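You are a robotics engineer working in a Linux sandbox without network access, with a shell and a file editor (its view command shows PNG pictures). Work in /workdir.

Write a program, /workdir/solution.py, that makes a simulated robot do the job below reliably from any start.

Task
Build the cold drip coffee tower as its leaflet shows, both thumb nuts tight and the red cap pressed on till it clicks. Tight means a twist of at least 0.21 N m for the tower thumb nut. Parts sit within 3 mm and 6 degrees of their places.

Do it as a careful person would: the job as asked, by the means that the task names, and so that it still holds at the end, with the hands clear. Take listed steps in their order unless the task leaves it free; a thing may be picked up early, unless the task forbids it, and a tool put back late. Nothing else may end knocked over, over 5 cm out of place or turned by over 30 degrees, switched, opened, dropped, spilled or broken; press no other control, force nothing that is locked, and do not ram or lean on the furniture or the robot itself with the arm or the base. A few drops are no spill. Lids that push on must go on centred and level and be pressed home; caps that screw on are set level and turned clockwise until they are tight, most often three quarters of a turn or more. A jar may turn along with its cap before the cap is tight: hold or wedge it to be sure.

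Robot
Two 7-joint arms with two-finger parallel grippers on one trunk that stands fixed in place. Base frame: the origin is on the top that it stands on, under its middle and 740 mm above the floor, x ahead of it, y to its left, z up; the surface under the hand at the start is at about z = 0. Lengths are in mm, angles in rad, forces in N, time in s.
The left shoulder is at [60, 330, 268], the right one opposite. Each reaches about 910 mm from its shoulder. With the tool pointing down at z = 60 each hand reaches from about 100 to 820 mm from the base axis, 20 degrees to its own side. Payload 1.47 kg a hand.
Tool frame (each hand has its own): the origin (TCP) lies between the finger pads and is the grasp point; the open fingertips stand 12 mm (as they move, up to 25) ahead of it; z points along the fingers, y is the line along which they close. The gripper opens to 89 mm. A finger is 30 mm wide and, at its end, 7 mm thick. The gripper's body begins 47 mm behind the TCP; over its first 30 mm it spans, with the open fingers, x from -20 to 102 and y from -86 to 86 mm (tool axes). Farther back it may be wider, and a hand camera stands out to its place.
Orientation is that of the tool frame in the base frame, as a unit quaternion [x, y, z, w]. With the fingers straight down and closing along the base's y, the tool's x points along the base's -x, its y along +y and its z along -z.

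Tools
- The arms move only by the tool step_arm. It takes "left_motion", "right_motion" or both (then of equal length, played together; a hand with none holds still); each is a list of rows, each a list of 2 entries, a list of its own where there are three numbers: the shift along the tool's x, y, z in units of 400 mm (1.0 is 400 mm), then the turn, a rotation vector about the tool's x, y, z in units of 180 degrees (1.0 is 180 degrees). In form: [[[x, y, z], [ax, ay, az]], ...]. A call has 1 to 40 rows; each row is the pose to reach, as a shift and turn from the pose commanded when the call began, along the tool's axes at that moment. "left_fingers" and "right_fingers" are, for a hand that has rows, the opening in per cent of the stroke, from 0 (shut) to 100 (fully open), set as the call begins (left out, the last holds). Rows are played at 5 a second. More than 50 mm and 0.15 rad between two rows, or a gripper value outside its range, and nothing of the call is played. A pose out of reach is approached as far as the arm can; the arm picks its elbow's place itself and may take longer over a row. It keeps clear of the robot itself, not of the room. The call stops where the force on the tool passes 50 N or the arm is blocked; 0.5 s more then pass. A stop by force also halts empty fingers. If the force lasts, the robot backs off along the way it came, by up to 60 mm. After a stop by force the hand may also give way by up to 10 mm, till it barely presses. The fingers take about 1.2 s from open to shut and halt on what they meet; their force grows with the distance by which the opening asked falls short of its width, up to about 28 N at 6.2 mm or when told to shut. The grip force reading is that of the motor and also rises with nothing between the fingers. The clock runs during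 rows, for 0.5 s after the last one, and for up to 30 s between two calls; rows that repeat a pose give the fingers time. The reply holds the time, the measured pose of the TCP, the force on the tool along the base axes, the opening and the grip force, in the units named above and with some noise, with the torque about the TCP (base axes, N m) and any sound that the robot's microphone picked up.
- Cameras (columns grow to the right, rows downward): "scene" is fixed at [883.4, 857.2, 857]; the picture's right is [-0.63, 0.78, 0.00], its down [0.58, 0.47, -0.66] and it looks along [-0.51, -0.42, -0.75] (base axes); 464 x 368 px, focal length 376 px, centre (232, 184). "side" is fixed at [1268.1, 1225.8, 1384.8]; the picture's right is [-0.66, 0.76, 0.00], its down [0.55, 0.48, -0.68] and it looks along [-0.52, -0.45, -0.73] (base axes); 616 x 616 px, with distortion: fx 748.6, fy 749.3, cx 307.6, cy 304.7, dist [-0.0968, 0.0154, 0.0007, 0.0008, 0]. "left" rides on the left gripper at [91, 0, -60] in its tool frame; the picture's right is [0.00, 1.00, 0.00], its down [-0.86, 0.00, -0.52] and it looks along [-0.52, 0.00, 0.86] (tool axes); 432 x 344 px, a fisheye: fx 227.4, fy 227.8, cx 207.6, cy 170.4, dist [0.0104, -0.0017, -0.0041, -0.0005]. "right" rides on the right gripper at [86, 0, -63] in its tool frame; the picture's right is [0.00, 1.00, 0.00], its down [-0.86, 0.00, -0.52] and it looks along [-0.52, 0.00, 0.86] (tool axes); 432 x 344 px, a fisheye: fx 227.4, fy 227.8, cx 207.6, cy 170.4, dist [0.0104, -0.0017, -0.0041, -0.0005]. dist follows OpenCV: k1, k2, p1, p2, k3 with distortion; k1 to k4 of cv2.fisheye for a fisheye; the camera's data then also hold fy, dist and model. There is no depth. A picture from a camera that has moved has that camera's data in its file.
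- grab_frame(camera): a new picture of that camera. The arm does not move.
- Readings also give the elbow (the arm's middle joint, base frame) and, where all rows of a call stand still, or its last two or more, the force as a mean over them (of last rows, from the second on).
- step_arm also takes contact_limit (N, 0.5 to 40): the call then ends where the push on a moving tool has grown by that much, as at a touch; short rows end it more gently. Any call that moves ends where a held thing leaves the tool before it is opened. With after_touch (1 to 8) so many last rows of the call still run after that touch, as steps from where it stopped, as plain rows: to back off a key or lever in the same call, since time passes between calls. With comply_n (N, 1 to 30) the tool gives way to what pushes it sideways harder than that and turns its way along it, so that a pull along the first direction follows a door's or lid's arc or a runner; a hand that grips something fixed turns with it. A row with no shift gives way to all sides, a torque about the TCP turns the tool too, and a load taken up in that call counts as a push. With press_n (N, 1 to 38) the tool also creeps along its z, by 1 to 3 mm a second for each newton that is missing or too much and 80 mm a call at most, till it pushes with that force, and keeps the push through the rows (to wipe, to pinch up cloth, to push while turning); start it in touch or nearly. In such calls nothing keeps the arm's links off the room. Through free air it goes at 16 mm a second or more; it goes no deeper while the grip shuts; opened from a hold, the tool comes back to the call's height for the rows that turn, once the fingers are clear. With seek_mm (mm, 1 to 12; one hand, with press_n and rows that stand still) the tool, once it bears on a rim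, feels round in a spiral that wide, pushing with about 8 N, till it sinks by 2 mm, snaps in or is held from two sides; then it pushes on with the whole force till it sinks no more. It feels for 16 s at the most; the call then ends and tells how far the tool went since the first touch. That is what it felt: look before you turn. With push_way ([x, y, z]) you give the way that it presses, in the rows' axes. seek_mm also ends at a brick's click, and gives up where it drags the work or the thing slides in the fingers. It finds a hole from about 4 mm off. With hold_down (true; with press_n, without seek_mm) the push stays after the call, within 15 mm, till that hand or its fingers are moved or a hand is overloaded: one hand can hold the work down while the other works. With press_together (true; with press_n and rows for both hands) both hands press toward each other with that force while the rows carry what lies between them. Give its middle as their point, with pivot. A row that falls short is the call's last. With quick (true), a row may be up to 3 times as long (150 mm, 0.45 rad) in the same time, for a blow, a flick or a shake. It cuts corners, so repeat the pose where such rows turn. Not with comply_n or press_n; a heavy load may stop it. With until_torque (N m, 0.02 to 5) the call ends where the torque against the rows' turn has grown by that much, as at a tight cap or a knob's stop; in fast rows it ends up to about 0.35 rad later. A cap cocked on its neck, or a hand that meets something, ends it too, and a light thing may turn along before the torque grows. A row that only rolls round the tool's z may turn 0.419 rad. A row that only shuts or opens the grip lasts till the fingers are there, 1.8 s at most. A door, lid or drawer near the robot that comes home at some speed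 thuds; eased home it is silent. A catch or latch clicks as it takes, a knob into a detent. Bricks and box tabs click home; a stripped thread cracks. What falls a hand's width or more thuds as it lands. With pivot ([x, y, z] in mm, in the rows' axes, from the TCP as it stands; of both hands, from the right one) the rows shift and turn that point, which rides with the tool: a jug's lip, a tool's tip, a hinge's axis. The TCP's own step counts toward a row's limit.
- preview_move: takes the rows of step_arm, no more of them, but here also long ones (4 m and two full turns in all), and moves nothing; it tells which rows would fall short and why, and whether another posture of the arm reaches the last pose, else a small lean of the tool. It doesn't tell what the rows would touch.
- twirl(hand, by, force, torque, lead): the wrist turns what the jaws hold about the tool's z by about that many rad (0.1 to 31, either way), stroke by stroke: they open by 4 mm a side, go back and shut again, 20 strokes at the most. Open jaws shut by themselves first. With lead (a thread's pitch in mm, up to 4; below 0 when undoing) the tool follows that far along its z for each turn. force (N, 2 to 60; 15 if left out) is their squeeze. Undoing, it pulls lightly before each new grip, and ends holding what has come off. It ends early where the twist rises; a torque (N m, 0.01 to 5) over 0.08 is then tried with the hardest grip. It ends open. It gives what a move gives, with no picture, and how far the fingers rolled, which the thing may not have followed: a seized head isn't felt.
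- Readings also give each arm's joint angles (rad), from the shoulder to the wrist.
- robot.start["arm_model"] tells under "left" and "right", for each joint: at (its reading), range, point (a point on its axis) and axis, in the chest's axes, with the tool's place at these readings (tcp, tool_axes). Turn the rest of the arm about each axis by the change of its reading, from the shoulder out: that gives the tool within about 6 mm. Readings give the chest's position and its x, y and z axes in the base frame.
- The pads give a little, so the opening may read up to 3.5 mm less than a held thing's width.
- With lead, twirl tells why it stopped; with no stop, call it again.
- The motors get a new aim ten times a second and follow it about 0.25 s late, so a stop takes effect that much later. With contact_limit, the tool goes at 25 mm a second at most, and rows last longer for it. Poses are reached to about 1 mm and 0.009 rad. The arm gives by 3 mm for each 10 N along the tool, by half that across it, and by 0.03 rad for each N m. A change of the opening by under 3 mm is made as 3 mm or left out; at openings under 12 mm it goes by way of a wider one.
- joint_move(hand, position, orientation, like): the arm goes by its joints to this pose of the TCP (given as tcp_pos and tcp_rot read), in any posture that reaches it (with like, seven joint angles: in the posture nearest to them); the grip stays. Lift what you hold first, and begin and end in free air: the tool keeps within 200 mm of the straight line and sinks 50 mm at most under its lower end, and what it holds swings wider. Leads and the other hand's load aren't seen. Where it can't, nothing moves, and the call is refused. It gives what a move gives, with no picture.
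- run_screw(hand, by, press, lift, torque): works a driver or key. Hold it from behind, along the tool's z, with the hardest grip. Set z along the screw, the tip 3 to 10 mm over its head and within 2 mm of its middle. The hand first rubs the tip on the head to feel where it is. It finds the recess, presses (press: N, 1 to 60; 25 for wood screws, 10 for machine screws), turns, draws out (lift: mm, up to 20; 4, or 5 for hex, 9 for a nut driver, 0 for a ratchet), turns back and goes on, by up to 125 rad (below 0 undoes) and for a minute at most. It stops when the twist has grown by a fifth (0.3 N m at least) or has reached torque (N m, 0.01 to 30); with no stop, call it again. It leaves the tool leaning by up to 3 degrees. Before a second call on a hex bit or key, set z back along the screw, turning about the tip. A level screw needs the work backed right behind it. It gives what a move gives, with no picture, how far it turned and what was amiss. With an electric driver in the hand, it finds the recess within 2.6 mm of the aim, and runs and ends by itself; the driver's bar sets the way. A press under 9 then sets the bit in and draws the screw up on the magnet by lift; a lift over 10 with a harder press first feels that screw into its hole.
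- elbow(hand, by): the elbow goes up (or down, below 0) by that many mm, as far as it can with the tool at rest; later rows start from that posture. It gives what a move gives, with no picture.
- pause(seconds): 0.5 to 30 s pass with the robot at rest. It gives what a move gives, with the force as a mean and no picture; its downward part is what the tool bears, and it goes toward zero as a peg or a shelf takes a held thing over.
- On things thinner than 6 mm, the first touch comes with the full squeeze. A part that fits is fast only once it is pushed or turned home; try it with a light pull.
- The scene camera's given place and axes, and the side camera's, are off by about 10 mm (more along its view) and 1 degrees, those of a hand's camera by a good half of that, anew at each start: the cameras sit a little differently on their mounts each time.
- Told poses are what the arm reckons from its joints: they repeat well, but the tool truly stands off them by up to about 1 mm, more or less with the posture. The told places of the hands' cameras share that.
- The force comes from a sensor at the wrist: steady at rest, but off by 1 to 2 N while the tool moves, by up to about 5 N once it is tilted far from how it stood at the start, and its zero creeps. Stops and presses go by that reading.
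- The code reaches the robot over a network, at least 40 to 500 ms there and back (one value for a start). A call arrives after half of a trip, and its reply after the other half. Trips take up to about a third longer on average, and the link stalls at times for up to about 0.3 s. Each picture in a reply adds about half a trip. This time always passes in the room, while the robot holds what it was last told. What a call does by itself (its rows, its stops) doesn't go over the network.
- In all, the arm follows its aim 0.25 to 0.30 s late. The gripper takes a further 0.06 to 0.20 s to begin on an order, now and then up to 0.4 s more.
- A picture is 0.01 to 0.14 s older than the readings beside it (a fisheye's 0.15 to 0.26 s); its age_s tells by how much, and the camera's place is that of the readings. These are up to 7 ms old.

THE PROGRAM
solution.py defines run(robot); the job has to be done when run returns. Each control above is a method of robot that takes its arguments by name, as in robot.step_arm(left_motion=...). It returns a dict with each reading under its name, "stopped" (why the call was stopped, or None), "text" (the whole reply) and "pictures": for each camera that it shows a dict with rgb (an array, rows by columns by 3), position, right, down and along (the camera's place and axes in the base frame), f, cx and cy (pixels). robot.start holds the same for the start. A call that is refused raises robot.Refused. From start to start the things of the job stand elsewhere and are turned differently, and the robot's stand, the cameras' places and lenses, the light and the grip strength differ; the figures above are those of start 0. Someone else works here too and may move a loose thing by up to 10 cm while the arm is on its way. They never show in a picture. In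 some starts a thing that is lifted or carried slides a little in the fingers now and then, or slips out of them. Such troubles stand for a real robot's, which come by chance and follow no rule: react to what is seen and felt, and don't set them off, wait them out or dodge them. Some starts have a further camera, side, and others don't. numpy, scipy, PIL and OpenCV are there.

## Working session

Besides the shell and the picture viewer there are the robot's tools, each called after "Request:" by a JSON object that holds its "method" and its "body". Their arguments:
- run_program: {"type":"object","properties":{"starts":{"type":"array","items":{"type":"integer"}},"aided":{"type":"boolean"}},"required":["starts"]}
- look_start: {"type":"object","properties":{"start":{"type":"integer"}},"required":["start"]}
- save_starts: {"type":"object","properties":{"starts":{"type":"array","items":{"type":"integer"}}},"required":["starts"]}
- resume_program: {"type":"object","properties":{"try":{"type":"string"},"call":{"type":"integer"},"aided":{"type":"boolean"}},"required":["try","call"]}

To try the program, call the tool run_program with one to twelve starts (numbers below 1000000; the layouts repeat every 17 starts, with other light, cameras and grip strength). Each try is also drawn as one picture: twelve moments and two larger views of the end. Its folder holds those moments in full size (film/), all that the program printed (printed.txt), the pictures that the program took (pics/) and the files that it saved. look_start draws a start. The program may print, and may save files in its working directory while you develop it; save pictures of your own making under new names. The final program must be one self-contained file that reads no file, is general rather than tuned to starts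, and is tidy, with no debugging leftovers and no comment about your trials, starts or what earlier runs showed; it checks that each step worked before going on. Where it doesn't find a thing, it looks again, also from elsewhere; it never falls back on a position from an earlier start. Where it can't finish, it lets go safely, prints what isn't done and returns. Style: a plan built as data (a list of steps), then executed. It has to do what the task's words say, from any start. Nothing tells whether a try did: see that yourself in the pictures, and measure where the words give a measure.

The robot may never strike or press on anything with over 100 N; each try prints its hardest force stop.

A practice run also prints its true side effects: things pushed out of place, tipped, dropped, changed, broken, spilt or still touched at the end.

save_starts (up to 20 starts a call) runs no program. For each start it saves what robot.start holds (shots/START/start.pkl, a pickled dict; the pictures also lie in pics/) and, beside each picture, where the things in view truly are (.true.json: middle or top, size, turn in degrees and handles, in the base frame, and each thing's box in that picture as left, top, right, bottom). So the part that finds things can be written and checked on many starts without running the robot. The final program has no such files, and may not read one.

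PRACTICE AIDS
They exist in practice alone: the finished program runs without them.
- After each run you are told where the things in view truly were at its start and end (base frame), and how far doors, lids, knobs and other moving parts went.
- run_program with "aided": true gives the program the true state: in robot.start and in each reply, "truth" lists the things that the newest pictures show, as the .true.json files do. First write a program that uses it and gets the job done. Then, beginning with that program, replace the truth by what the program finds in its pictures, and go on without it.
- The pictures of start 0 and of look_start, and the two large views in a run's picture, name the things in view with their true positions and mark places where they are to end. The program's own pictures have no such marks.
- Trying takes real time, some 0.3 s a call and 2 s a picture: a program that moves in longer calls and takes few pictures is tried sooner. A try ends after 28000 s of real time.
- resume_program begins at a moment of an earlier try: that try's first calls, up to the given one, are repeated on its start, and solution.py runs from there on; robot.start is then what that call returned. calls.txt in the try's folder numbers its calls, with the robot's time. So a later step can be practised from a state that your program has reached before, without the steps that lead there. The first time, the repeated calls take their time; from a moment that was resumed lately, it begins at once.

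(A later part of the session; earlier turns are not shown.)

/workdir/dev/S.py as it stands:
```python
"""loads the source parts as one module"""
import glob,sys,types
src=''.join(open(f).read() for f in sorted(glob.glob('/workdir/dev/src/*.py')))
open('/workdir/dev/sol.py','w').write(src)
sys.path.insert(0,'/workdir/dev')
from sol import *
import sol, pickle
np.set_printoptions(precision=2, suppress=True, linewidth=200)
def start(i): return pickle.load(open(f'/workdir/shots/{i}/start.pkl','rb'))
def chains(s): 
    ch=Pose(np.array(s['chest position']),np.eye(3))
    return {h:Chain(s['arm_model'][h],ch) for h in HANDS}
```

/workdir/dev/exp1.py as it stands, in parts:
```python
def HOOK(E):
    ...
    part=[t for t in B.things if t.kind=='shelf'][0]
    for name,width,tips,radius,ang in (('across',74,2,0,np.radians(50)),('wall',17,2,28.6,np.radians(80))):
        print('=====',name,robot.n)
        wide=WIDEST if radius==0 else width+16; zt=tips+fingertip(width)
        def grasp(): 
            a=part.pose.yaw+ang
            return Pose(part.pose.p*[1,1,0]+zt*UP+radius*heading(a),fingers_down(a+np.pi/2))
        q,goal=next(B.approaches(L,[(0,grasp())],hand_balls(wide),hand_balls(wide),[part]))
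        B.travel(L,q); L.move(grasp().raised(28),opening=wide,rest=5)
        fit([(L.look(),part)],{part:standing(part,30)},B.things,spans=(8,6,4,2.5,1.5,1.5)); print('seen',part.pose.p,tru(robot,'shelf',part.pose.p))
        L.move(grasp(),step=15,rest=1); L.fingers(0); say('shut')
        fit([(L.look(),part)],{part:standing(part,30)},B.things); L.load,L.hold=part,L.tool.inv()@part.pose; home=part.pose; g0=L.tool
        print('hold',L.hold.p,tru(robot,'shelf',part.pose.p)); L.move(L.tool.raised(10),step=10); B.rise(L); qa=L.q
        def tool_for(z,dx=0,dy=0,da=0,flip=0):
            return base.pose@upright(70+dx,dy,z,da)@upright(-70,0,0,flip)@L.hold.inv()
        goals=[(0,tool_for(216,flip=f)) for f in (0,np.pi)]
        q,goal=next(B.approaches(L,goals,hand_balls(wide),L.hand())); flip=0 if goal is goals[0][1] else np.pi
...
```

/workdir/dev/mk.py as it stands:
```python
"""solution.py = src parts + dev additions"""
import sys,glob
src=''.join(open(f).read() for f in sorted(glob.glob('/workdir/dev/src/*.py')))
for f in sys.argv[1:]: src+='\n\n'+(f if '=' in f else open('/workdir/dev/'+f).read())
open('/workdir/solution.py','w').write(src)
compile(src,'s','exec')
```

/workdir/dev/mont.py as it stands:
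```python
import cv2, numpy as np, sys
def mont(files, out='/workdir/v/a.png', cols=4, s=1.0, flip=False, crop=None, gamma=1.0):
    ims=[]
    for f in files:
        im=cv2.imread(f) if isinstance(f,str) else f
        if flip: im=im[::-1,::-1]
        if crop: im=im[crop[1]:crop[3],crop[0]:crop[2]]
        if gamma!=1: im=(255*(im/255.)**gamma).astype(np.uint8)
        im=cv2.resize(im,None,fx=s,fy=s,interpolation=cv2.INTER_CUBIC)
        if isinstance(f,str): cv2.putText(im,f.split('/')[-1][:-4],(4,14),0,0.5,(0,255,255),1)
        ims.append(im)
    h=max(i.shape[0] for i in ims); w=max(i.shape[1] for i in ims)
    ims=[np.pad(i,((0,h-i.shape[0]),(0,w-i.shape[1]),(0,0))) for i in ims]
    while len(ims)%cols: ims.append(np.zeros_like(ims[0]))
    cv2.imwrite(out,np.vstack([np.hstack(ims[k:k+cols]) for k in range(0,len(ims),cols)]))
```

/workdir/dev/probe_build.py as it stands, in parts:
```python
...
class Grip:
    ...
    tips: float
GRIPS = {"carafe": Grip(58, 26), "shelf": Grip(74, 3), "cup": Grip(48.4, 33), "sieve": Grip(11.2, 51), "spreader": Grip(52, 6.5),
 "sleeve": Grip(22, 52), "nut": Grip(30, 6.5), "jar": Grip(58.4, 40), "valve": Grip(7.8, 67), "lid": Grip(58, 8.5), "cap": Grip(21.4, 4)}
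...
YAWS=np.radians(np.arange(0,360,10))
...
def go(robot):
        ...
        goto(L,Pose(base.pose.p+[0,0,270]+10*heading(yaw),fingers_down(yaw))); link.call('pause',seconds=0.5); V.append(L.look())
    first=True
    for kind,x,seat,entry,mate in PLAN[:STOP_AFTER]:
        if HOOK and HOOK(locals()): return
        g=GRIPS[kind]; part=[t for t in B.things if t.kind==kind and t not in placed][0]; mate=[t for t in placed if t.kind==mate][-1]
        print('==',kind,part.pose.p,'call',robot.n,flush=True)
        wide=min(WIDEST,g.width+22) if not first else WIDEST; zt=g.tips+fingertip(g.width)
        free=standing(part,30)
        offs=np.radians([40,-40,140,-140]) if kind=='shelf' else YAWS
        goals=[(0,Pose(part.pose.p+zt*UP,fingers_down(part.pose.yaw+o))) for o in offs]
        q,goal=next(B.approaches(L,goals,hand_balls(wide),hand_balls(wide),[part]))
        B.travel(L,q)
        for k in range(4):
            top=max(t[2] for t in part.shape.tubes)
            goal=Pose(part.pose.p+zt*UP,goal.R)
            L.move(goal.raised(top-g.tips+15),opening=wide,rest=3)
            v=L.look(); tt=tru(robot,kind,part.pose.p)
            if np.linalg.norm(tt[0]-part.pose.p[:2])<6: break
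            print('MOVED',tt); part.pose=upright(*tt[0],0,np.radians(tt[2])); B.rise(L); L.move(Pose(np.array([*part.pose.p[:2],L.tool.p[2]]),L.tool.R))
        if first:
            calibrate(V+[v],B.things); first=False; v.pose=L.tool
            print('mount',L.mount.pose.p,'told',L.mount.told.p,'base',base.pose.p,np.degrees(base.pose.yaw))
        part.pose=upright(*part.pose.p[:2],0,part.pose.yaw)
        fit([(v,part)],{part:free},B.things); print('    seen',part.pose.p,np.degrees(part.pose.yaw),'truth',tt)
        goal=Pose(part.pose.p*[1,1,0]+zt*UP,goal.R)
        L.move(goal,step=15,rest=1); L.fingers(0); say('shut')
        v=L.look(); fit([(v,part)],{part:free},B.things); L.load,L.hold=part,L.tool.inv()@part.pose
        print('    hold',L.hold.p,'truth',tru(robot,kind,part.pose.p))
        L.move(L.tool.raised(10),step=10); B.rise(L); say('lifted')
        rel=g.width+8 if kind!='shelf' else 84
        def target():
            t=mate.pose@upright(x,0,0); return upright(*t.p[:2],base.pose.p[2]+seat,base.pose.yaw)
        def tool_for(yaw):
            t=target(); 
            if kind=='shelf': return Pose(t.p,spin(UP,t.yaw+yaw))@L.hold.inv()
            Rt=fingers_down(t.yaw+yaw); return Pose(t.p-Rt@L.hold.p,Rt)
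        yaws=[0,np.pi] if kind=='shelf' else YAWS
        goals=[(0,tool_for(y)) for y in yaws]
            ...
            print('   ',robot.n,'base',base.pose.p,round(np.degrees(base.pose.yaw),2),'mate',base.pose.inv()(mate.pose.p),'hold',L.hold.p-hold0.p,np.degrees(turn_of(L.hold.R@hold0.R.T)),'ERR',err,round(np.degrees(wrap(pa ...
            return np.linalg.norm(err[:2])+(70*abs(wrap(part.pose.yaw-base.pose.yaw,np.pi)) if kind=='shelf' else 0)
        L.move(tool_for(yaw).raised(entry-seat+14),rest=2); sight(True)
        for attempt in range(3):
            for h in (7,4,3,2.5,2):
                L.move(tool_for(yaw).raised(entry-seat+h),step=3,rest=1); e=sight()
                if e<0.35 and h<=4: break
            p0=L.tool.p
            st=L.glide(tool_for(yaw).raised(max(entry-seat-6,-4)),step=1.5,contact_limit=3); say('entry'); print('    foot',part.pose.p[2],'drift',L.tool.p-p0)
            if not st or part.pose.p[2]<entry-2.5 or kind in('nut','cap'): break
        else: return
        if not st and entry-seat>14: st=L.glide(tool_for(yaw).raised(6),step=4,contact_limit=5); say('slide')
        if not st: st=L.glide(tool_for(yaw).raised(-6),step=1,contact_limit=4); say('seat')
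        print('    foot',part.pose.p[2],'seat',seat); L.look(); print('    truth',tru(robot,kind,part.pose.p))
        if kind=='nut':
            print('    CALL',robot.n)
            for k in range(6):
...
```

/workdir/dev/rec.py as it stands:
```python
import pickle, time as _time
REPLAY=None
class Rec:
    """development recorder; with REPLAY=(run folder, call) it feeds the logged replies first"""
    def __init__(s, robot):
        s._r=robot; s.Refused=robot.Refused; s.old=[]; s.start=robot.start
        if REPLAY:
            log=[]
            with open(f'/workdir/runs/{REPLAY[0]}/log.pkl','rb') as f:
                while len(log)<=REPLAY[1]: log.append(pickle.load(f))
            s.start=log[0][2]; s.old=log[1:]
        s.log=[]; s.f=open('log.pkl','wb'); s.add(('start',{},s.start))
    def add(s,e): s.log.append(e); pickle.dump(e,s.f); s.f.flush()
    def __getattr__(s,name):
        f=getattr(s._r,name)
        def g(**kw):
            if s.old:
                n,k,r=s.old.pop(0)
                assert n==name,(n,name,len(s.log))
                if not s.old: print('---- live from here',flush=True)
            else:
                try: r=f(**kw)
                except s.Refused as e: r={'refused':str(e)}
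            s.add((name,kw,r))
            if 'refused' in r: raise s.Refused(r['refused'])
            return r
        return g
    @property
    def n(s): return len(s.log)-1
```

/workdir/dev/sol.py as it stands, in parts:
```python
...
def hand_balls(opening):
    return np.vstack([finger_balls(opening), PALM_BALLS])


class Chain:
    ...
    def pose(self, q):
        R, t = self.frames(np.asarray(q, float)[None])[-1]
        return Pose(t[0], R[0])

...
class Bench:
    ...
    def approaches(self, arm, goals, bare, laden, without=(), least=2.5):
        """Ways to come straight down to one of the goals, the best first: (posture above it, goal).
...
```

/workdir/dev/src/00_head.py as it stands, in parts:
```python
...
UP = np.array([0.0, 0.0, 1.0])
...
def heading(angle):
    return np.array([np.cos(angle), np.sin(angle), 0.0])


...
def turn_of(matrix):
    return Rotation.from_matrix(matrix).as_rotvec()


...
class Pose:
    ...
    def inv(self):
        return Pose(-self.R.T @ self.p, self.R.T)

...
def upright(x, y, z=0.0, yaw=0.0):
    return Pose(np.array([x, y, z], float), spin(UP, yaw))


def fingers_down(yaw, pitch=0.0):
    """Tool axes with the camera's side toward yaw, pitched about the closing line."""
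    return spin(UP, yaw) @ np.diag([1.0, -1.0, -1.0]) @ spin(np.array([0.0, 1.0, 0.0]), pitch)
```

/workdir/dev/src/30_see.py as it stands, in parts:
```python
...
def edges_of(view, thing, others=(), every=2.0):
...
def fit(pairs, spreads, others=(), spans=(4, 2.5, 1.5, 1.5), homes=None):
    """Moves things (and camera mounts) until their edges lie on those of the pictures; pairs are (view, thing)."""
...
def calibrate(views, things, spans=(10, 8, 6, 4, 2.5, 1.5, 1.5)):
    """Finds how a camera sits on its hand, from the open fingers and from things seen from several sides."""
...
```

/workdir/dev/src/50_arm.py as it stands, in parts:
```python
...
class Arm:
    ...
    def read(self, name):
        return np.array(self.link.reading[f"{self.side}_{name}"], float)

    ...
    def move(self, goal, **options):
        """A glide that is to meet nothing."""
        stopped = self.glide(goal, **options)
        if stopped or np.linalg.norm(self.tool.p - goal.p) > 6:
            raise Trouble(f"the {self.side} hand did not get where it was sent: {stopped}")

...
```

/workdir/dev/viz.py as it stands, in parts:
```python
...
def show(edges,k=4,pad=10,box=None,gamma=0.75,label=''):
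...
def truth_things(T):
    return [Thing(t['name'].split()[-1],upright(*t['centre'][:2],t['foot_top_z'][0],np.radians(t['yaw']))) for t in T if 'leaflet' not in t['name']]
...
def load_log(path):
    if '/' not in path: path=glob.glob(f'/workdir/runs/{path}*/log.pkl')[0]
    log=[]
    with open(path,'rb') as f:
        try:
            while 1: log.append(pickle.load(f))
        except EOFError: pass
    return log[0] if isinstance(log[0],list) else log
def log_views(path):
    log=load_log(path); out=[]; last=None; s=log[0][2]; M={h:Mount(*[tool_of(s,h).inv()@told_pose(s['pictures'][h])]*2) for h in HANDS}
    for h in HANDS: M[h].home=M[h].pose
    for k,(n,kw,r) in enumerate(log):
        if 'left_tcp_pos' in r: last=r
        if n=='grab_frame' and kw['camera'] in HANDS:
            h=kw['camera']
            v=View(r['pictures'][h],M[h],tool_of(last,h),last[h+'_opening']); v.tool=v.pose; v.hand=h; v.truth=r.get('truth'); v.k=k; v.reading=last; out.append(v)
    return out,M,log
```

```bash
cd /workdir/runs/009_start13; sed -n '/live from/,$p' printed.txt | sed 's/array//g' | cut -c1-200 | head -52
```

```text
---- live from here
===== across 48
seen [195.24  49.11   0.42] ([195.0, 49.0], [0.0, 12.0], -116.0, 0)
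    57 shut t 90.0 p [195.   48.2  19.5] F [-0.1  0.2  0.8] M [ 0.06 -0.04  0.01] open 73.5 27.5 | []
hold [ 0.64  0.1  18.81] ([195.0, 49.0], [0.0, 12.0], -116.0, 0)
    over 65 eyes [([-69.35,  -0.13, 224.79]), ([ 70.64,   1.28, 225.99])] tilt 0.73 ([408.0, 297.0], [225.0, 237.0], -90.0, 0)
    off 67 eyes [([-59.11, -33.53, 222.32]), ([ 76.65,   0.65, 222.4 ])] tilt 0.32 ([390.0, 289.0], [221.0, 234.0], -76.0, 0)
    69 push t 106.1 p [388.7 287.6 232.1] F [0.3 0.1 0.6] M [-0.05  0.    0.  ] open 73.5 26.8 | []
    70 push t 108.0 p [388.7 287.6 232.1] F [ 0.2 -0.1  0.6] M [-0.01 -0.02  0.01] open 73.5 27.4 | []
    71 push t 109.8 p [388.8 287.9 231.4] F [0.4 0.3 0.9] M [-0.05 -0.01  0.02] open 73.5 27.7 | []
    72 push t 111.7 p [389.  287.8 230.6] F [0.3 0.2 0.8] M [-0.05 -0.02  0.02] open 73.5 27.1 | []
    73 push t 113.6 p [388.8 287.7 229.8] F [0.3 0.3 0.8] M [-0.05 -0.03  0.02] open 73.5 27.5 | []
    74 push t 115.4 p [388.8 287.7 228.9] F [0.6 0.3 0.9] M [-0.05  0.02  0.02] open 73.5 27.7 | []
    75 push t 117.3 p [389.1 288.  228.3] F [0.3 0.4 0.9] M [-0.07 -0.03  0.03] open 73.5 26.8 | []
    76 push t 119.1 p [389.  287.8 227.5] F [0.6 0.3 0.6] M [-0.05  0.01  0.03] open 73.5 27.1 | []
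    pushed 77 eyes [([-57.85, -34.63, 203.18]), ([ 77.36,  -0.17, 214.61])] tilt 6.55 ([389.0, 288.0], [199.0, 229.0], -76.0, 6)
    free 79 eyes [([-57.94, -35.78, 222.35]), ([ 77.42,  -1.76, 233.35])] tilt 6.42 ([388.0, 289.0], [218.0, 248.0], -76.0, 6)
===== wall 87
seen [195.67  48.54   0.64] ([195.0, 48.0], [0.0, 12.0], -117.0, 0)
    92 shut t 139.6 p [218.4  30.8  26.5] F [0.  0.4 0.1] M [-0.07  0.    0.  ] open 15.6 27.6 | []
hold [  0.51 -28.89  25.88] ([195.0, 48.0], [0.0, 12.0], -118.0, 0)
    over 99 eyes [([-69.12,  -0.47, 224.68]), ([ 70.87,   0.74, 225.82])] tilt 0.62 ([407.0, 297.0], [224.0, 236.0], -90.0, 0)
    try 0 0 102 eyes [([-70.08,   0.84, 216.  ]), ([ 69.92,   0.78, 215.49])] tilt 0.44 ([408.0, 297.0], [214.0, 229.0], -90.0, 1)
    104 in t 153.2 p [435.5 292.  236.4] F [0.2 0.3 0. ] M [-0.04  0.03  0.  ] open 15.6 28.0 | []
       after 105 eyes [([-69.78,   0.26, 211.06]), ([ 70.21,   0.36, 209.91])] tilt 0.57 ([407.0, 297.0], [208.0, 223.0], -90.0, 1)
    try 0.6 0 109 eyes [([-68.62,   0.03, 215.81]), ([ 71.38,   0.11, 215.95])] tilt 0.34 ([407.0, 296.0], [215.0, 228.0], -90.0, 0)
    111 in t 161.7 p [435.  291.2 232.8] F [0.  0.3 0.2] M [-0.04  0.    0.  ] open 15.6 27.5 | []
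       after 112 eyes [([-68.87,  -0.02, 206.87]), ([ 71.13,   0.  , 206.99])] tilt 0.1 ([407.0, 296.0], [206.0, 219.0], -90.0, 0)
    try -0.6 0 116 eyes [([-70.99,   0.54, 215.52]), ([ 69.01,   0.62, 215.69])] tilt 0.19 ([407.0, 299.0], [214.0, 227.0], -90.0, 0)
    118 in t 169.7 p [435.2 292.9 236.6] F [-0.1 -0.2  0. ] M [-0.02  0.   -0.01] open 15.3 28.7 | []
       after 119 eyes [([-70.38,   0.17, 210.84]), ([ 69.62,   0.35, 210.88])] tilt 0.29 ([407.0, 298.0], [210.0, 223.0], -90.0, 0)
    try 0 0.6 123 eyes [([-69.47,  -0.31, 214.85]), ([ 70.53,  -0.28, 215.9 ])] tilt 0.43 ([407.0, 297.0], [214.0, 227.0], -90.0, 0)
    125 in t 178.1 p [435.1 292.3 232.1] F [0.1 0.  0.4] M [0.02 0.02 0.  ] open 15.3 28.6 | []
       after 126 eyes [([-69.64,   0.3 , 205.64]), ([ 70.36,   0.36, 206.57])] tilt 0.46 ([407.0, 297.0], [205.0, 218.0], -90.0, 0)
    try 0 -0.6 130 eyes [([-69.73,  -0.9 , 216.05]), ([ 70.26,  -0.78, 215.46])] tilt 0.24 ([406.0, 297.0], [214.0, 228.0], -90.0, 1)
    132 in t 186.5 p [434.4 292.3 232.9] F [0.  0.  0.2] M [0. 0. 0.] open 15.3 27.5 | []
       after 133 eyes [([-70.01,  -0.59, 207.32]), ([ 69.98,  -0.3 , 206.68])] tilt 0.28 ([406.0, 297.0], [205.0, 220.0], -90.0, 1)
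    try 1.2 0 137 eyes [([-68.52,  -0.66, 215.62]), ([ 71.48,  -0.33, 215.93])] tilt 0.27 ([406.0, 296.0], [215.0, 228.0], -90.0, 0)
    139 in t 194.2 p [434.8 290.8 237.3] F [-0.2  0.1  0.6] M [ 0.01  0.03 -0.03] open 15.3 28.1 | []
       after 140 eyes [([-68.38,  -0.21, 211.29]), ([ 71.62,  -0.09, 211.79])] tilt 0.29 ([407.0, 296.0], [210.0, 223.0], -90.0, 0)
    try -1.2 0 144 eyes [([-71.82,  -0.25, 215.91]), ([ 68.18,   0.03, 215.37])] tilt 0.25 ([407.0, 299.0], [214.0, 228.0], -90.0, 1)
    146 in t 201.9 p [434.9 293.6 238. ] F [-0.1 -0.5  0.5] M [-0.06  0.05 -0.01] open 15.3 27.5 | []
       after 147 eyes [([-71.38,  -0.2 , 212.07]), ([ 68.61,   0.09, 212.22])] tilt 0.07 ([407.0, 299.0], [211.0, 224.0], -90.0, 1)
    try 0 1.2 151 eyes [([-70.32,   1.99, 215.38]), ([ 69.68,   2.18, 215.53])] tilt 0.07 ([409.0, 298.0], [214.0, 228.0], -90.0, 1)
    153 in t 209.6 p [435.9 292.7 238.2] F [-0.6 -0.2  0.6] M [-0.03  0.04 -0.05] open 15.3 27.5 | []
       after 154 eyes [([-70.45,   1.05, 212.18]), ([ 69.55,   1.12, 212.35])] tilt 0.29 ([408.0, 298.0], [211.0, 224.0], -90.0, 1)
    try 0 -1.2 158 eyes [([-69.74,  -1.46, 215.37]), ([ 70.26,  -1.2 , 216.29])] tilt 0.38 ([405.0, 297.0], [215.0, 227.0], -90.0, 0)
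    160 in t 217.6 p [434.  292.2 232. ] F [-0.3  0.2 -0.1] M [-0.04 -0.06  0.01] open 15.3 28.3 | []
       after 161 eyes [([-69.68,  -1.11, 205.75]), ([ 70.31,  -0.72, 206.65])] tilt 0.38 ([406.0, 297.0], [205.0, 218.0], -90.0, 0)
    off 164 eyes [([-58.31, -34.53, 221.99]), ([ 77.19,   0.68, 221.76])] tilt 0.78 ([389.0, 288.0], [220.0, 234.0], -76.0, 1)
    166 push t 224.2 p [417.4 290.5 239.3] F [-0.2  0.2  1.5] M [-0.11 -0.02  0.02] open 15.3 28.1 | []
    167 push t 226.0 p [417.4 290.5 239.1] F [-0.3  0.7  3.3] M [-0.19  0.    0.  ] open 15.3 28.4 | []
```

```bash
cd /workdir/dev; python - <<'EOF'
from viz import *
V,M,log=log_views('009')
for k,(n,kw,r) in enumerate(log):
    if 'contact_limit' in kw and k>90: print(k,r['stopped'] and r['stopped'][:60],r['left_contact_force'],r['left_tcp_pos'])
ims=[]
for v in V:
    if v.k in (99,102,105,112,119,126,133,161): 
        im=v.rgb[::1,:,::-1].astype(np.uint8); im=np.ascontiguousarray(im); cv2.putText(im,str(v.k),(4,14),0,.5,(0,255,255)); ims.append(im)
mont(ims,cols=4,s=1.1,gamma=.7)
EOF
```

```text
103 stopped in row 9 (left hand): the force on the tool changed  [0.4, 0.2, 0.0] [435.4, 292.1, 236.1]
110 None [0.1, 0.2, 0.2] [435.0, 291.2, 232.6]
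117 stopped in row 8 (left hand): the force on the tool changed  [-0.1, -0.2, 0.0] [435.0, 293.0, 236.2]
124 None [0.0, 0.0, 0.4] [435.1, 292.3, 232.0]
131 None [0.4, 0.3, -0.1] [434.5, 292.3, 233.0]
138 stopped in row 6 (left hand): the force on the tool changed  [-0.1, 0.2, 0.9] [434.7, 290.8, 237.3]
145 stopped in row 7 (left hand): the force on the tool changed  [0.0, -0.8, 0.6] [434.9, 293.5, 237.8]
152 stopped in row 7 (left hand): the force on the tool changed  [-0.5, -0.1, 1.1] [435.9, 292.7, 238.1]
159 None [-0.2, 0.4, -0.2] [433.9, 292.2, 231.9]
181 None [-0.3, 0.3, 3.3] [219.3, 29.6, 27.3]
```

View /workdir/v/a.png

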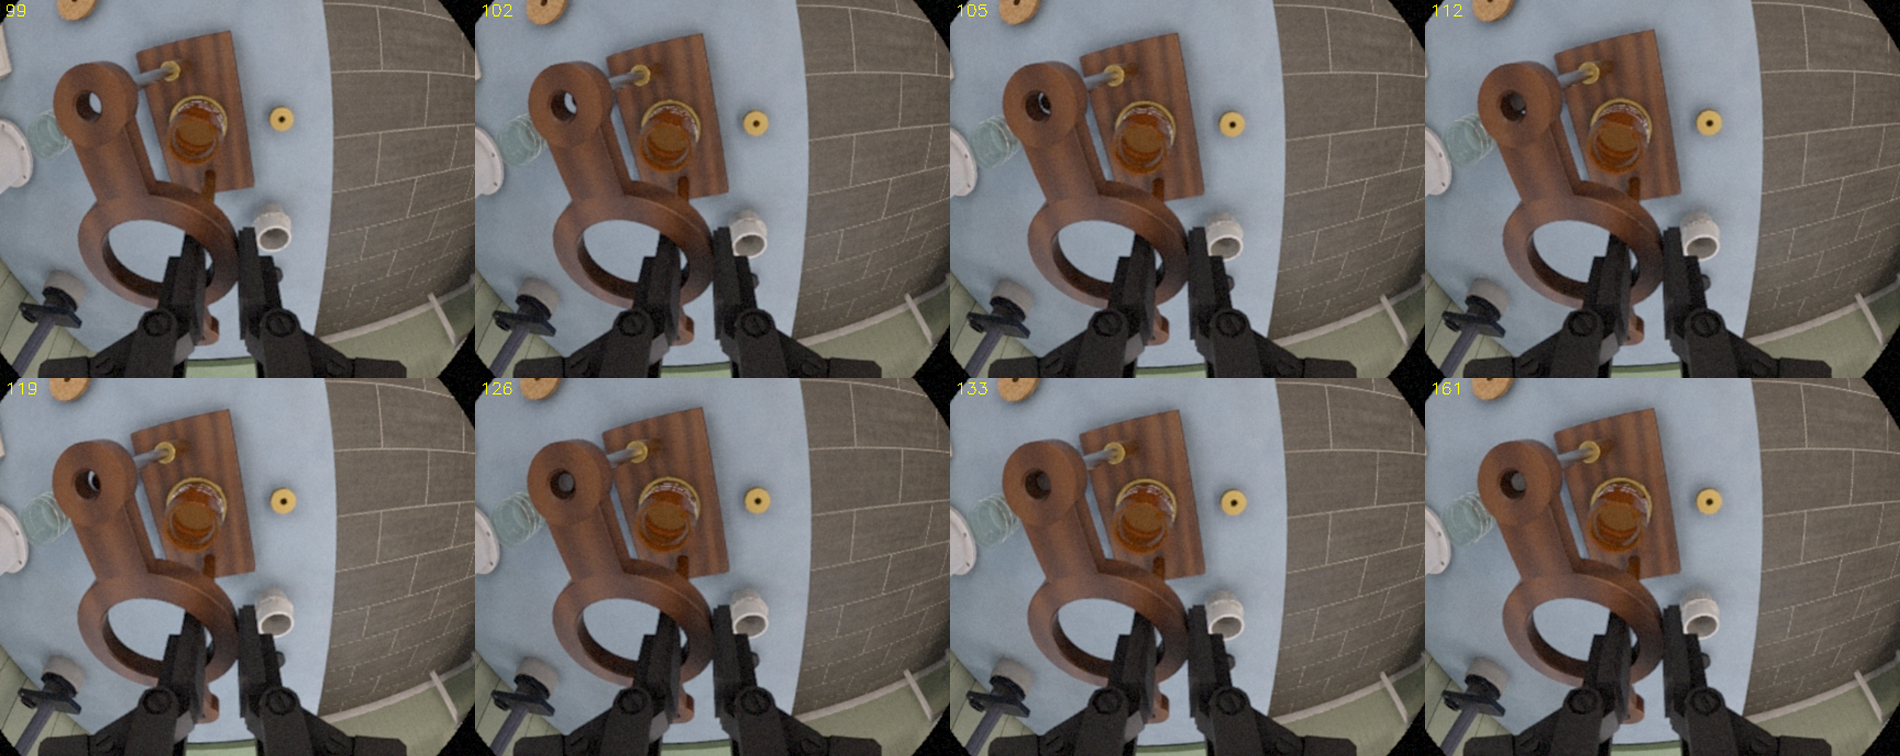

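```bash
cd /workdir/dev; cat > t2.py <<'EOF'
from viz import *
V,M,log=log_views('009')
T=truth_things(log[0][2]['truth']); base=[t for t in T if t.kind=='base'][0]
car=[t for t in T if t.kind=='carafe'][0]; car.pose=upright(343,-95)
VL=[v for v in V if v.hand=='left']
calibrate(VL[:4]+[VL[5]],T); print(M['left'].pose.p)
car.pose=upright(407,297,20); sh=[t for t in T if t.kind=='shelf'][0]; b0=base.pose
for v in VL:
    if not(98<v.k<177 or v.k in(65,67,77,79)): continue
    tt=[t for t in v.truth if t['name'].endswith('shelf') and t['centre'][2]>100][0]
    sh.pose=upright(*tt['centre'][:2],tt['centre'][2]-6,np.radians(tt['yaw']))
    E=fit([(v,sh)],{sh:np.array([3,3,1,.05,.05,.05])},T,spans=(10,6,4,2.5,1.5,1.5)); out=[]
    for tilt in (0,0.01):
        base.pose=upright(407.2,297,0,b0.yaw)
        E=fit([(v,base)],{base:np.array([3,3,.5,tilt,tilt,.03])},T)
        out.append(np.r_[[base.pose.inv()(sh.pose([x,0,0]))[:2]-[x,0] for x in(-70,70)]].ravel())
    print(v.k,*out,'tilt',1000*turn_of(base.pose.R@upright(0,0,0,base.pose.yaw).R.T),'tips',[base.pose([x,0,212]) for x in (-70,70)])
    if v.k in(164,176,99,67):
        cv2.imwrite(f'/tmp/o{v.k}.png',show(E+[edges_of(v,sh,T)],box=900))
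mont([cv2.imread(f'/tmp/o{k}.png') for k in (164,67)],cols=2)
EOF
python t2.py | sed 's/array//g'
```

```text
[ 81.76   2.97 -57.49]
65 [ 0.65 -0.13  0.64  1.27] [0.78 0.46 0.77 1.84] tilt [-0.75 -2.8   0.  ] tips [([407.06, 368.45, 211.85]), ([406.42, 228.46, 211.96])]
67 [ 10.89 -33.52   6.67   0.61] [ 10.99 -33.9    6.79   0.13] tilt [-1.29  2.52 -0.  ] tips [([406.53, 368.14, 211.4 ]), ([406.87, 228.14, 211.58])]
77 [ 12.15 -34.63   7.37  -0.19] [ 12.22 -34.65   7.47  -0.32] tilt [-1.02  0.47 -0.  ] tips [([406.84, 367.93, 211.55]), ([406.2 , 227.94, 211.7 ])]
79 [ 12.06 -35.77   7.42  -1.75] [ 12.08 -35.6    7.42  -1.51] tilt [ 0.04 -1.15 -0.  ] tips [([407.13, 368.17, 211.77]), ([406.34, 228.17, 211.77])]
99 [ 0.88 -0.48  0.87  0.75] [0.81 0.51 0.8  1.66] tilt [ 0.33 -4.69 -0.  ] tips [([406.32, 368.35, 211.93]), ([405.33, 228.35, 211.88])]
102 [-0.09  0.86 -0.09  0.79] [0.16 0.95 0.16 0.83] tilt [-1.82 -0.29  0.  ] tips [([407.03, 368.25, 211.67]), ([406.12, 228.25, 211.93])]
105 [0.21 0.24 0.2  0.35] [0.28 0.2  0.27 0.26] tilt [-0.62  0.35 -0.  ] tips [([407.57, 368.22, 211.72]), ([406.52, 228.22, 211.81])]
109 [1.38 0.   1.38 0.1 ] [1.59 0.21 1.59 0.3 ] tilt [-1.56 -0.96  0.  ] tips [([406.79, 368.79, 211.62]), ([405.76, 228.79, 211.84])]
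112 [ 1.12 -0.02  1.12 -0.02] [1.19 0.04 1.19 0.04] tilt [-0.59 -0.24  0.  ] tips [([407.05, 368.11, 211.81]), ([406.12, 228.11, 211.89])]
116 [-1.    0.52 -1.    0.62] [-0.99  0.51 -0.99  0.58] tilt [0.01 0.14 0.  ] tips [([406.77, 368.14, 211.83]), ([405.75, 228.14, 211.83])]
119 [-0.39  0.19 -0.39  0.34] [-0.34 -0.16 -0.34  0.05] tilt [-0.43  1.65 -0.  ] tips [([407.33, 368.28, 211.75]), ([406.33, 228.29, 211.81])]
123 [ 0.53 -0.31  0.53 -0.29] [ 0.73 -0.28  0.73 -0.29] tilt [-1.63 -0.01  0.  ] tips [([407.08, 368.38, 211.67]), ([406.17, 228.38, 211.9 ])]
126 [0.37 0.29 0.36 0.34] [0.58 0.2  0.58 0.21] tilt [-1.65  0.64 -0.  ] tips [([407.11, 368.45, 211.72]), ([406.25, 228.45, 211.95])]
130 [ 0.26 -0.91  0.26 -0.78] [ 0.54 -0.31  0.54 -0.24] tilt [-2.21 -2.86  0.  ] tips [([406.46, 368.4 , 211.71]), ([405.57, 228.4 , 212.01])]
133 [-0.01 -0.61 -0.01 -0.3 ] [ 0.23 -0.52  0.23 -0.21] tilt [-1.94 -0.41  0.  ] tips [([407.01, 368.4 , 211.68]), ([405.98, 228.41, 211.95])]
137 [ 1.48 -0.66  1.48 -0.32] [ 1.74 -0.11  1.74  0.16] tilt [-2.17 -2.56  0.  ] tips [([406.63, 368.14, 211.68]), ([405.6 , 228.14, 211.98])]
140 [ 1.62 -0.22  1.62 -0.08] [1.84 0.08 1.84 0.14] tilt [-1.76 -1.32  0.  ] tips [([406.78, 368.35, 211.68]), ([405.88, 228.35, 211.93])]
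144 [-1.82 -0.25 -1.82  0.03] [-1.82 -0.1  -1.82  0.21] tilt [-0.07 -0.92  0.  ] tips [([407.04, 368.24, 211.85]), ([406.16, 228.25, 211.86])]
147 [-1.38 -0.21 -1.38  0.08] [-1.17 -0.35 -1.17 -0.09] tilt [-1.55  0.9  -0.  ] tips [([407.34, 368.23, 211.66]), ([406.32, 228.24, 211.88])]
151 [-0.33  1.97 -0.33  2.18] [-0.04  1.85 -0.04  1.96] tilt [-2.33  1.04 -0.  ] tips [([407.2 , 368.16, 211.76]), ([406.45, 228.17, 212.09])]
154 [-0.46  1.05 -0.46  1.09] [-0.24  0.75 -0.24  0.81] tilt [-1.54  1.59 -0.  ] tips [([407.32, 368.32, 211.71]), ([406.48, 228.33, 211.93])]
158 [ 0.27 -1.46  0.27 -1.22] [ 0.28 -1.    0.28 -0.76] tilt [-0.19 -2.33  0.  ] tips [([406.27, 368.19, 211.88]), ([405.7 , 228.19, 211.9 ])]
161 [ 0.32 -1.11  0.31 -0.74] [ 0.42 -0.99  0.42 -0.62] tilt [-0.79 -0.61  0.  ] tips [([406.8 , 368.23, 211.71]), ([406.13, 228.23, 211.82])]
164 [ 11.68 -34.53   7.18   0.68] [ 11.83 -34.69   7.36   0.42] tilt [-1.62  1.21 -0.  ] tips [([406.64, 368.02, 211.5 ]), ([405.77, 228.02, 211.72])]
174 [ 11.64 -33.99   7.19   0.5 ] [ 11.85 -34.06   7.42   0.38] tilt [-2.3  0.5 -0. ] tips [([406.68, 368.21, 211.5 ]), ([405.87, 228.21, 211.83])]
176 [ 11.74 -35.04   7.28  -0.33] [ 11.74 -35.03   7.28  -0.32] tilt [-0.12 -0.02  0.  ] tips [([406.43, 368.07, 211.62]), ([405.62, 228.07, 211.63])]
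```

View /workdir/v/a.png

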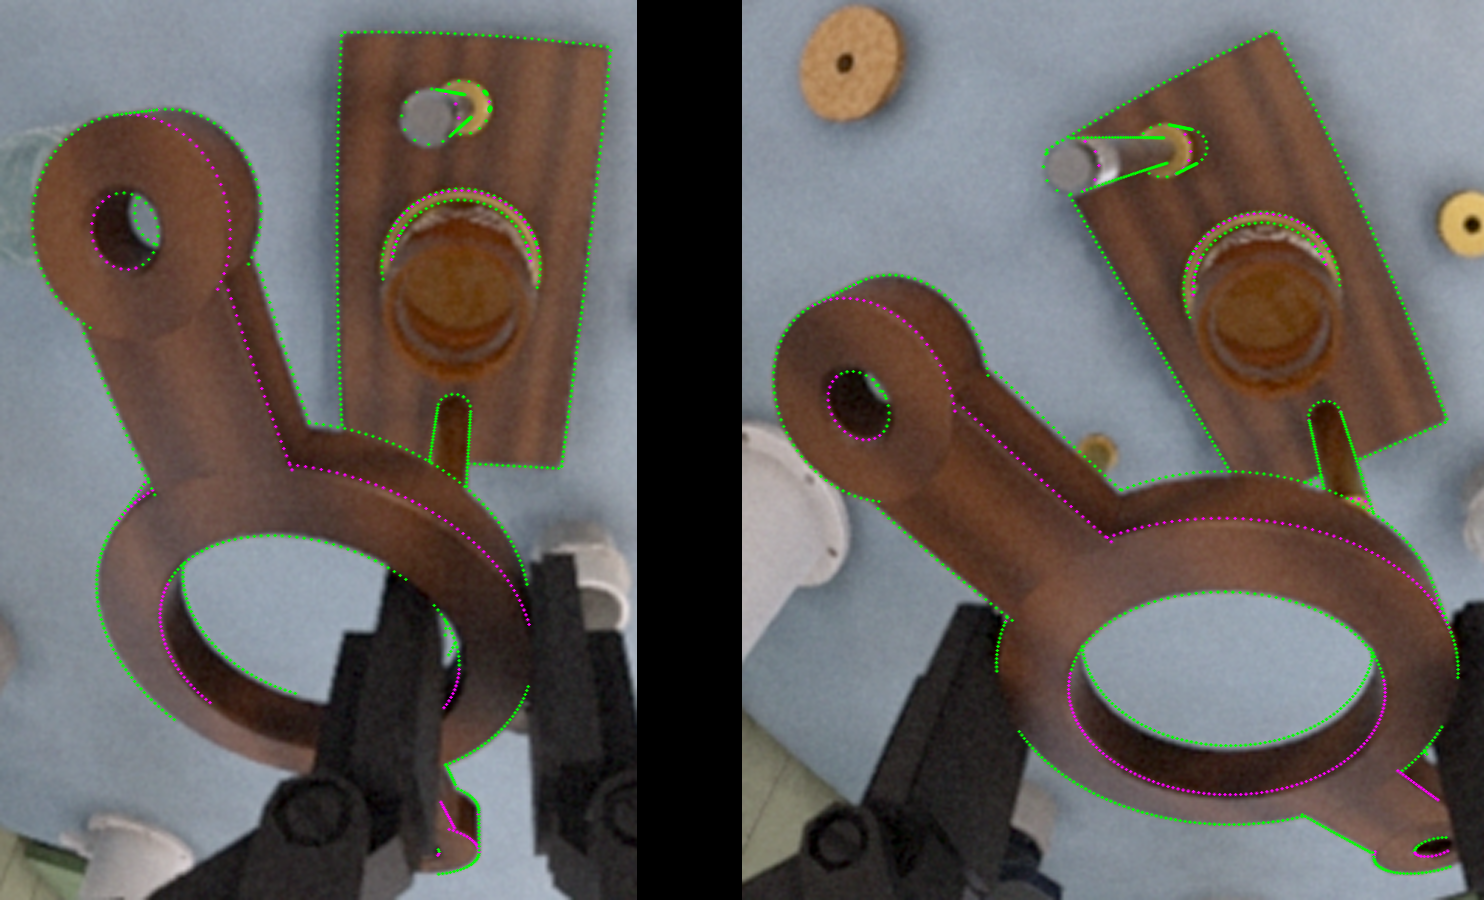

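```bash
cd /workdir/dev
python - <<'EOF'
s=open('probe_build.py').read()
s=s.replace('"shelf": Grip(74, 3)','"shelf": Grip(16.5, 2)')
s=s.replace('''        offs=np.radians([40,-40,140,-140]) if kind=='shelf' else YAWS
        goals=[(0,Pose(part.pose.p+zt*UP,fingers_down(part.pose.yaw+o))) for o in offs]
        q,goal=next(B.approaches(L,goals,hand_balls(wide),hand_balls(wide),[part]))
''','''        if kind=='shelf': grasps=[Pose(28.6*heading(a)+zt*UP,fingers_down(a+s*np.pi/2)) for a,s in zip(np.radians([80,100,260,280]),(1,-1,1,-1))]; wide=33
        else: grasps=[Pose(zt*UP,fingers_down(o)) for o in YAWS]
        goals=[(0,part.pose@o) for o in grasps]
        q,goal=next(B.approaches(L,goals,hand_balls(wide),hand_balls(wide),[part])); grasp=[o for o,(c,gl) in zip(grasps,goals) if gl is goal][0]
''')
s=s.replace("            goal=Pose(part.pose.p+zt*UP,goal.R)\n            L.move(goal.raised","            goal=part.pose@grasp\n            L.move(goal.raised")
s=s.replace("goal=Pose(part.pose.p*[1,1,0]+zt*UP,goal.R)","goal=upright(*part.pose.p[:2],0,part.pose.yaw)@grasp")
s=s.replace("rel=g.width+8 if kind!='shelf' else 84","rel=g.width+8")
s=s.replace("step=1.5,contact_limit=3)","step=1.5,contact_limit=4)").replace("opening=wide,rest=3)","opening=wide,rest=5)")
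open('probe_build.py','w').write(s)
EOF
python mk.py rec.py probe_build.py "REPLAY=('008_start13',48)"
```

```text
(no output)
```

Request:
{"method": "resume_program", "body": {"try": "008_start13", "call": 48, "aided": true}}

```text
start 13: the program crashed; ended at 88 s after 10 calls; force stops 0; side effects: none; picture: runs/010_start13/film.png
truly, at the start (base frame, mm): drip tower base middle [406.0, 297.0, 106.0], turned -90.0 degrees; amber carafe middle [394.0, -118.0, 33.0], turned 157.0 degrees; tower shelf middle [195.0, 49.0, 6.0], turned -116.0 degrees; white filter cup middle [476.0, 131.0, 27.0], turned 8.0 degrees; stemmed sieve middle [340.0, -36.0, 32.0], turned 46.0 degrees; black drip spreader middle [466.0, -5.0, 8.0], turned -61.0 degrees; brass post sleeve middle [288.0, 254.0, 33.0], turned 56.0 degrees; brass post sleeve middle [404.0, 558.0, 33.0], turned 24.0 degrees; tower shelf middle [285.0, 672.0, 6.0], turned -112.0 degrees; clear water jar middle [222.0, 339.0, 34.0], turned -114.0 degrees; drip valve middle [506.0, 464.0, 44.0], turned -89.0 degrees; wooden jar lid middle [289.0, 496.0, 8.0], turned -56.0 degrees; tower thumb nut middle [506.0, 283.0, 8.0], turned -123.0 degrees; tower thumb nut middle [466.0, 613.0, 8.0], turned 132.0 degrees; red valve cap middle [441.0, 691.0, 8.0], turned -74.0 degrees
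truly, at the end (base frame, mm): drip tower base middle [406.0, 297.0, 106.0], turned -90.0 degrees; amber carafe middle [407.0, 297.0, 53.0], turned -170.0 degrees; tower shelf middle [239.0, 85.0, 13.0], turned -139.0 degrees; white filter cup middle [476.0, 131.0, 27.0], turned 8.0 degrees; stemmed sieve middle [340.0, -36.0, 32.0], turned 46.0 degrees; black drip spreader middle [466.0, -5.0, 8.0], turned -61.0 degrees; brass post sleeve middle [288.0, 254.0, 33.0], turned 56.0 degrees; brass post sleeve middle [404.0, 558.0, 33.0], turned 24.0 degrees; tower shelf middle [285.0, 672.0, 6.0], turned -112.0 degrees; clear water jar middle [222.0, 339.0, 34.0], turned -114.0 degrees; drip valve middle [506.0, 464.0, 44.0], turned -89.0 degrees; wooden jar lid middle [289.0, 496.0, 8.0], turned -56.0 degrees; tower thumb nut middle [506.0, 283.0, 8.0], turned -123.0 degrees; tower thumb nut middle [466.0, 613.0, 8.0], turned 132.0 degrees; red valve cap middle [441.0, 691.0, 8.0], turned -74.0 degrees
 [342.5 -94.2 167. ] F [ 0.2  0.3 -1. ] M [-0.05  0.02  0.  ] open 57.9 27.2 | []
    yaw on tower 40.00000000000001 q [ 0.1  -0.33  0.    2.57 -0.    0.91 -0.78]
    38 base [407.27 296.8    0.09] -90.16 mate [0. 0. 0.] hold [-0.03  0.09 -0.13] [ 0.06 -0.16  0.  ] ERR [-1.39  0.94 18.03] -0.0 truth ([406.0, 298.0], [37.0, 104.0], -170.0, 0)
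    40 base [407.27 296.98   0.1 ] -90.15 mate [0. 0. 0.] hold [-0.05  0.06 -0.25] [ 0.07 -0.27  0.  ] ERR [ 0.11 -0.21 11.24] -0.0 truth ([407.0, 296.0], [30.0, 96.0], -170.0, 0)
    42 base [407.22 296.88   0.04] -90.14 mate [0. 0. 0.] hold [-0.13  0.11 -0.19] [ 0.01 -0.29  0.  ] ERR [ 0.18 -0.18  8.44] -0.0 truth ([407.0, 296.0], [27.0, 94.0], -170.0, 0)
    43 entry t 62.5 p [407.6 296.9  67.1] F [0.  0.4 0.2] M [-0.05  0.    0.  ] open 57.9 27.1 | ["stopped in row 7 (left hand): the force on the tool changed by as much as was asked; the commanded pose now lies on the row's line, as far along as the tool got"]
    foot 20.87828650046555 drift [-0.3  0.4 -7.6]
    foot 20.87828650046555 seat 20
    truth ([407.0, 297.0], [20.0, 86.0], -170.0, 0)
    45 open t 64.1 p [407.6 296.8  67.1] F [-0.1  0.3  0.1] M [-0.04 -0.02  0.  ] open 66.3 0.0 | []
    END truth ([407.0, 297.0], [20.0, 86.0], -170.0, 0) want [407.22 296.88  20.04]
---- live from here
== shelf [194.4   48.39   0.05] call 48
    seen [194.93  48.39   0.37] -116.04429478575122 truth ([195.0, 49.0], [0.0, 12.0], -116.0, 0)
    55 shut t 84.7 p [221.9  40.3  27.4] F [ 0.4 -0.1  0.4] M [0.02 0.05 0.  ] open 15.6 28.0 | []
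    hold [ 0.55 28.85 26.91] truth ([194.0, 48.0], [0.0, 12.0], -115.0, 0)
Traceback (most recent call last):
  File "solution.py", line 948, in run
    go(Rec(robot))
    ~~^^^^^^^^^^^^
  File "solution.py", line 998, in go
    L.move(L.tool.raised(10),step=10); B.rise(L); say('lifted')
                                       ~~~~~~^^^
  File "solution.py", line 868, in rise
    arm.move(arm.tool.raised(dz))
    ~~~~~~~~^^^^^^^^^^^^^^^^^^^^^
  File "solution.py", line 803, in move
    raise Trouble(f"the {self.side} hand did not get where it was sent: {stopped}")
<run_path>.Trouble: the left hand did not get where it was sent: stopped in row 4 (left hand): the held thing left the tool; the commanded pose is now the measured one
```

```bash
cd /workdir/dev; python - <<'EOF'
from viz import *
log=load_log('010')
for k in range(54,len(log)):
    n,kw,r=log[k]; print(k,n,{a:(np.array(b).round(3).tolist() if 'motion' in a else b) for a,b in kw.items()}); print('    ',r['text'].replace('\n',' | ')[:700])
EOF
ls ../runs/010_start13/film; tail -5 ../runs/010_start13/printed.txt | cut -c1-200
```

```text
54 step_arm {'left_motion': [[[-0.001, -0.0, 0.03], [0.001, -0.0, 0.001]], [[-0.001, -0.001, 0.06], [0.001, -0.001, 0.002]], [[-0.001, -0.001, 0.06], [0.001, -0.001, 0.002]]]}
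     time_s: 82.4 | left_tcp_pos: [222.5, 41.2, 27.7] | left_tcp_rot: [-0.601, 0.8, -0.001, -0.001] | left_contact_force: [0.1, 0.1, 0.3] | left_moment: [-0.03, 0.01, 0.01] | left_opening: 33.3 | left_gripper_force: 0.0 | left_joint angles: [1.021, 0.0, 0.037, 2.749, 0.003, 0.391, -0.799] | left_elbow: [86.0, 284.0, 560.9] | right_tcp_pos: [330.7, -479.2, 419.7] | right_tcp_rot: [1.0, 0.0, 0.0, 0.003] | right_contact_force: [0.0, 0.4, 0.4] | right_moment: [-0.06, 0.0, 0.0] | right_opening: 88.8 | right_gripper_force: 0.2 | right_joint angles: [-0.48, -0.515, -0.012, 1.967, -0.01, 1.688, -0.492] | right_elbow: [-28.0, -285.0, 548.9] | left joints allow a turn about the tool's z of: [2.269, -3.84] 
55 step_arm {'left_motion': [[[0.0, 0.0, 0.0], [0.0, 0.0, 0.0]], [[0.0, 0.0, 0.0], [0.0, 0.0, 0.0]], [[0.0, 0.0, 0.0], [0.0, 0.0, 0.0]], [[0.0, 0.0, 0.0], [0.0, 0.0, 0.0]], [[0.0, 0.0, 0.0], [0.0, 0.0, 0.0]]], 'left_fingers': 0.0}
     time_s: 84.7 | left_tcp_pos: [221.9, 40.3, 27.4] | left_tcp_rot: [-0.601, 0.8, -0.001, -0.001] | left_contact_force: [0.4, -0.1, 0.4] | left_mean force: [0.34, -0.09, 0.36] | left_moment: [0.02, 0.05, 0.0] | left_opening: 15.6 | left_gripper_force: 28.0 | left_joint angles: [1.023, 0.0, 0.038, 2.749, 0.003, 0.389, -0.796] | left_elbow: [86.0, 284.0, 560.9] | right_tcp_pos: [330.7, -479.2, 419.7] | right_tcp_rot: [1.0, 0.0, 0.0, 0.003] | right_contact_force: [0.0, 0.5, 0.5] | right_mean force: [0.04, 0.41, 0.47] | right_moment: [-0.07, 0.0, 0.0] | right_opening: 88.8 | right_gripper_force: 0.1 | right_joint angles: [-0.48, -0.513, -0.012, 1.967, -0.01, 1.688, -0.492] | right_elbow: [-28.0, -2
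56 grab_frame {'camera': 'left'}
     taken
57 step_arm {'left_motion': [[[0.0, -0.0, -0.012], [0.0, 0.0, 0.0]], [[0.0, -0.0, -0.025], [0.0, 0.0, 0.0]]]}
     time_s: 86.0 | left_tcp_pos: [222.2, 39.9, 37.6] | left_tcp_rot: [-0.601, 0.8, -0.002, -0.001] | left_contact_force: [0.2, 0.1, -0.2] | left_moment: [-0.03, 0.03, -0.01] | left_opening: 15.6 | left_gripper_force: 27.7 | left_joint angles: [1.021, -0.037, 0.04, 2.747, 0.007, 0.429, -0.799] | left_elbow: [80.0, 293.9, 563.0] | right_tcp_pos: [330.7, -479.2, 419.7] | right_tcp_rot: [1.0, 0.0, 0.0, 0.003] | right_contact_force: [0.0, 0.4, 0.5] | right_moment: [-0.07, 0.0, 0.0] | right_opening: 88.8 | right_gripper_force: 0.1 | right_joint angles: [-0.48, -0.513, -0.012, 1.967, -0.01, 1.688, -0.492] | right_elbow: [-27.2, -285.0, 549.2] | left joints allow a turn about the tool's z of: [2.269, -3
58 step_arm {'left_motion': [[[0.0, -0.0, -0.075], [0.0, 0.0, 0.0]], [[0.001, -0.0, -0.15], [0.0, 0.0, 0.0]], [[0.001, -0.0, -0.225], [0.0, 0.0, 0.0]], [[0.001, -0.001, -0.3], [0.0, 0.0, 0.0]]]}
     time_s: 87.6 | left_tcp_pos: [222.5, 40.1, 157.1] | left_tcp_rot: [-0.601, 0.8, -0.001, -0.001] | left_contact_force: [0.1, 0.1, 0.1] | left_moment: [-0.02, 0.02, -0.01] | left_opening: 0.0 | left_gripper_force: 20.8 | left_joint angles: [1.012, -0.377, 0.045, 2.63, 0.024, 0.885, -0.813] | left_elbow: [27.0, 378.9, 559.9] | right_tcp_pos: [330.7, -479.1, 419.7] | right_tcp_rot: [1.0, 0.0, 0.0, 0.003] | right_contact_force: [0.0, 0.4, 0.5] | right_moment: [-0.06, 0.0, 0.0] | right_opening: 88.8 | right_gripper_force: 0.0 | right_joint angles: [-0.48, -0.513, -0.012, 1.967, -0.01, 1.688, -0.492] | right_elbow: [-27.8, -284.8, 549.0] | left joints allow a turn about the tool's z of: [3.142, -4.
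00_66s.png
01_66s.png
02_74s.png
03_74s.png
04_74s.png
05_81s.png
06_81s.png
07_86s.png
08_86s.png
09_86s.png
10_88s.png
11_88s.png
    arm.move(arm.tool.raised(dz))
    ~~~~~~~~^^^^^^^^^^^^^^^^^^^^^
  File "solution.py", line 803, in move
    raise Trouble(f"the {self.side} hand did not get where it was sent: {stopped}")
<run_path>.Trouble: the left hand did not get where it was sent: stopped in row 4 (left hand): the held thing left the tool; the commanded pose is now the measured one
```

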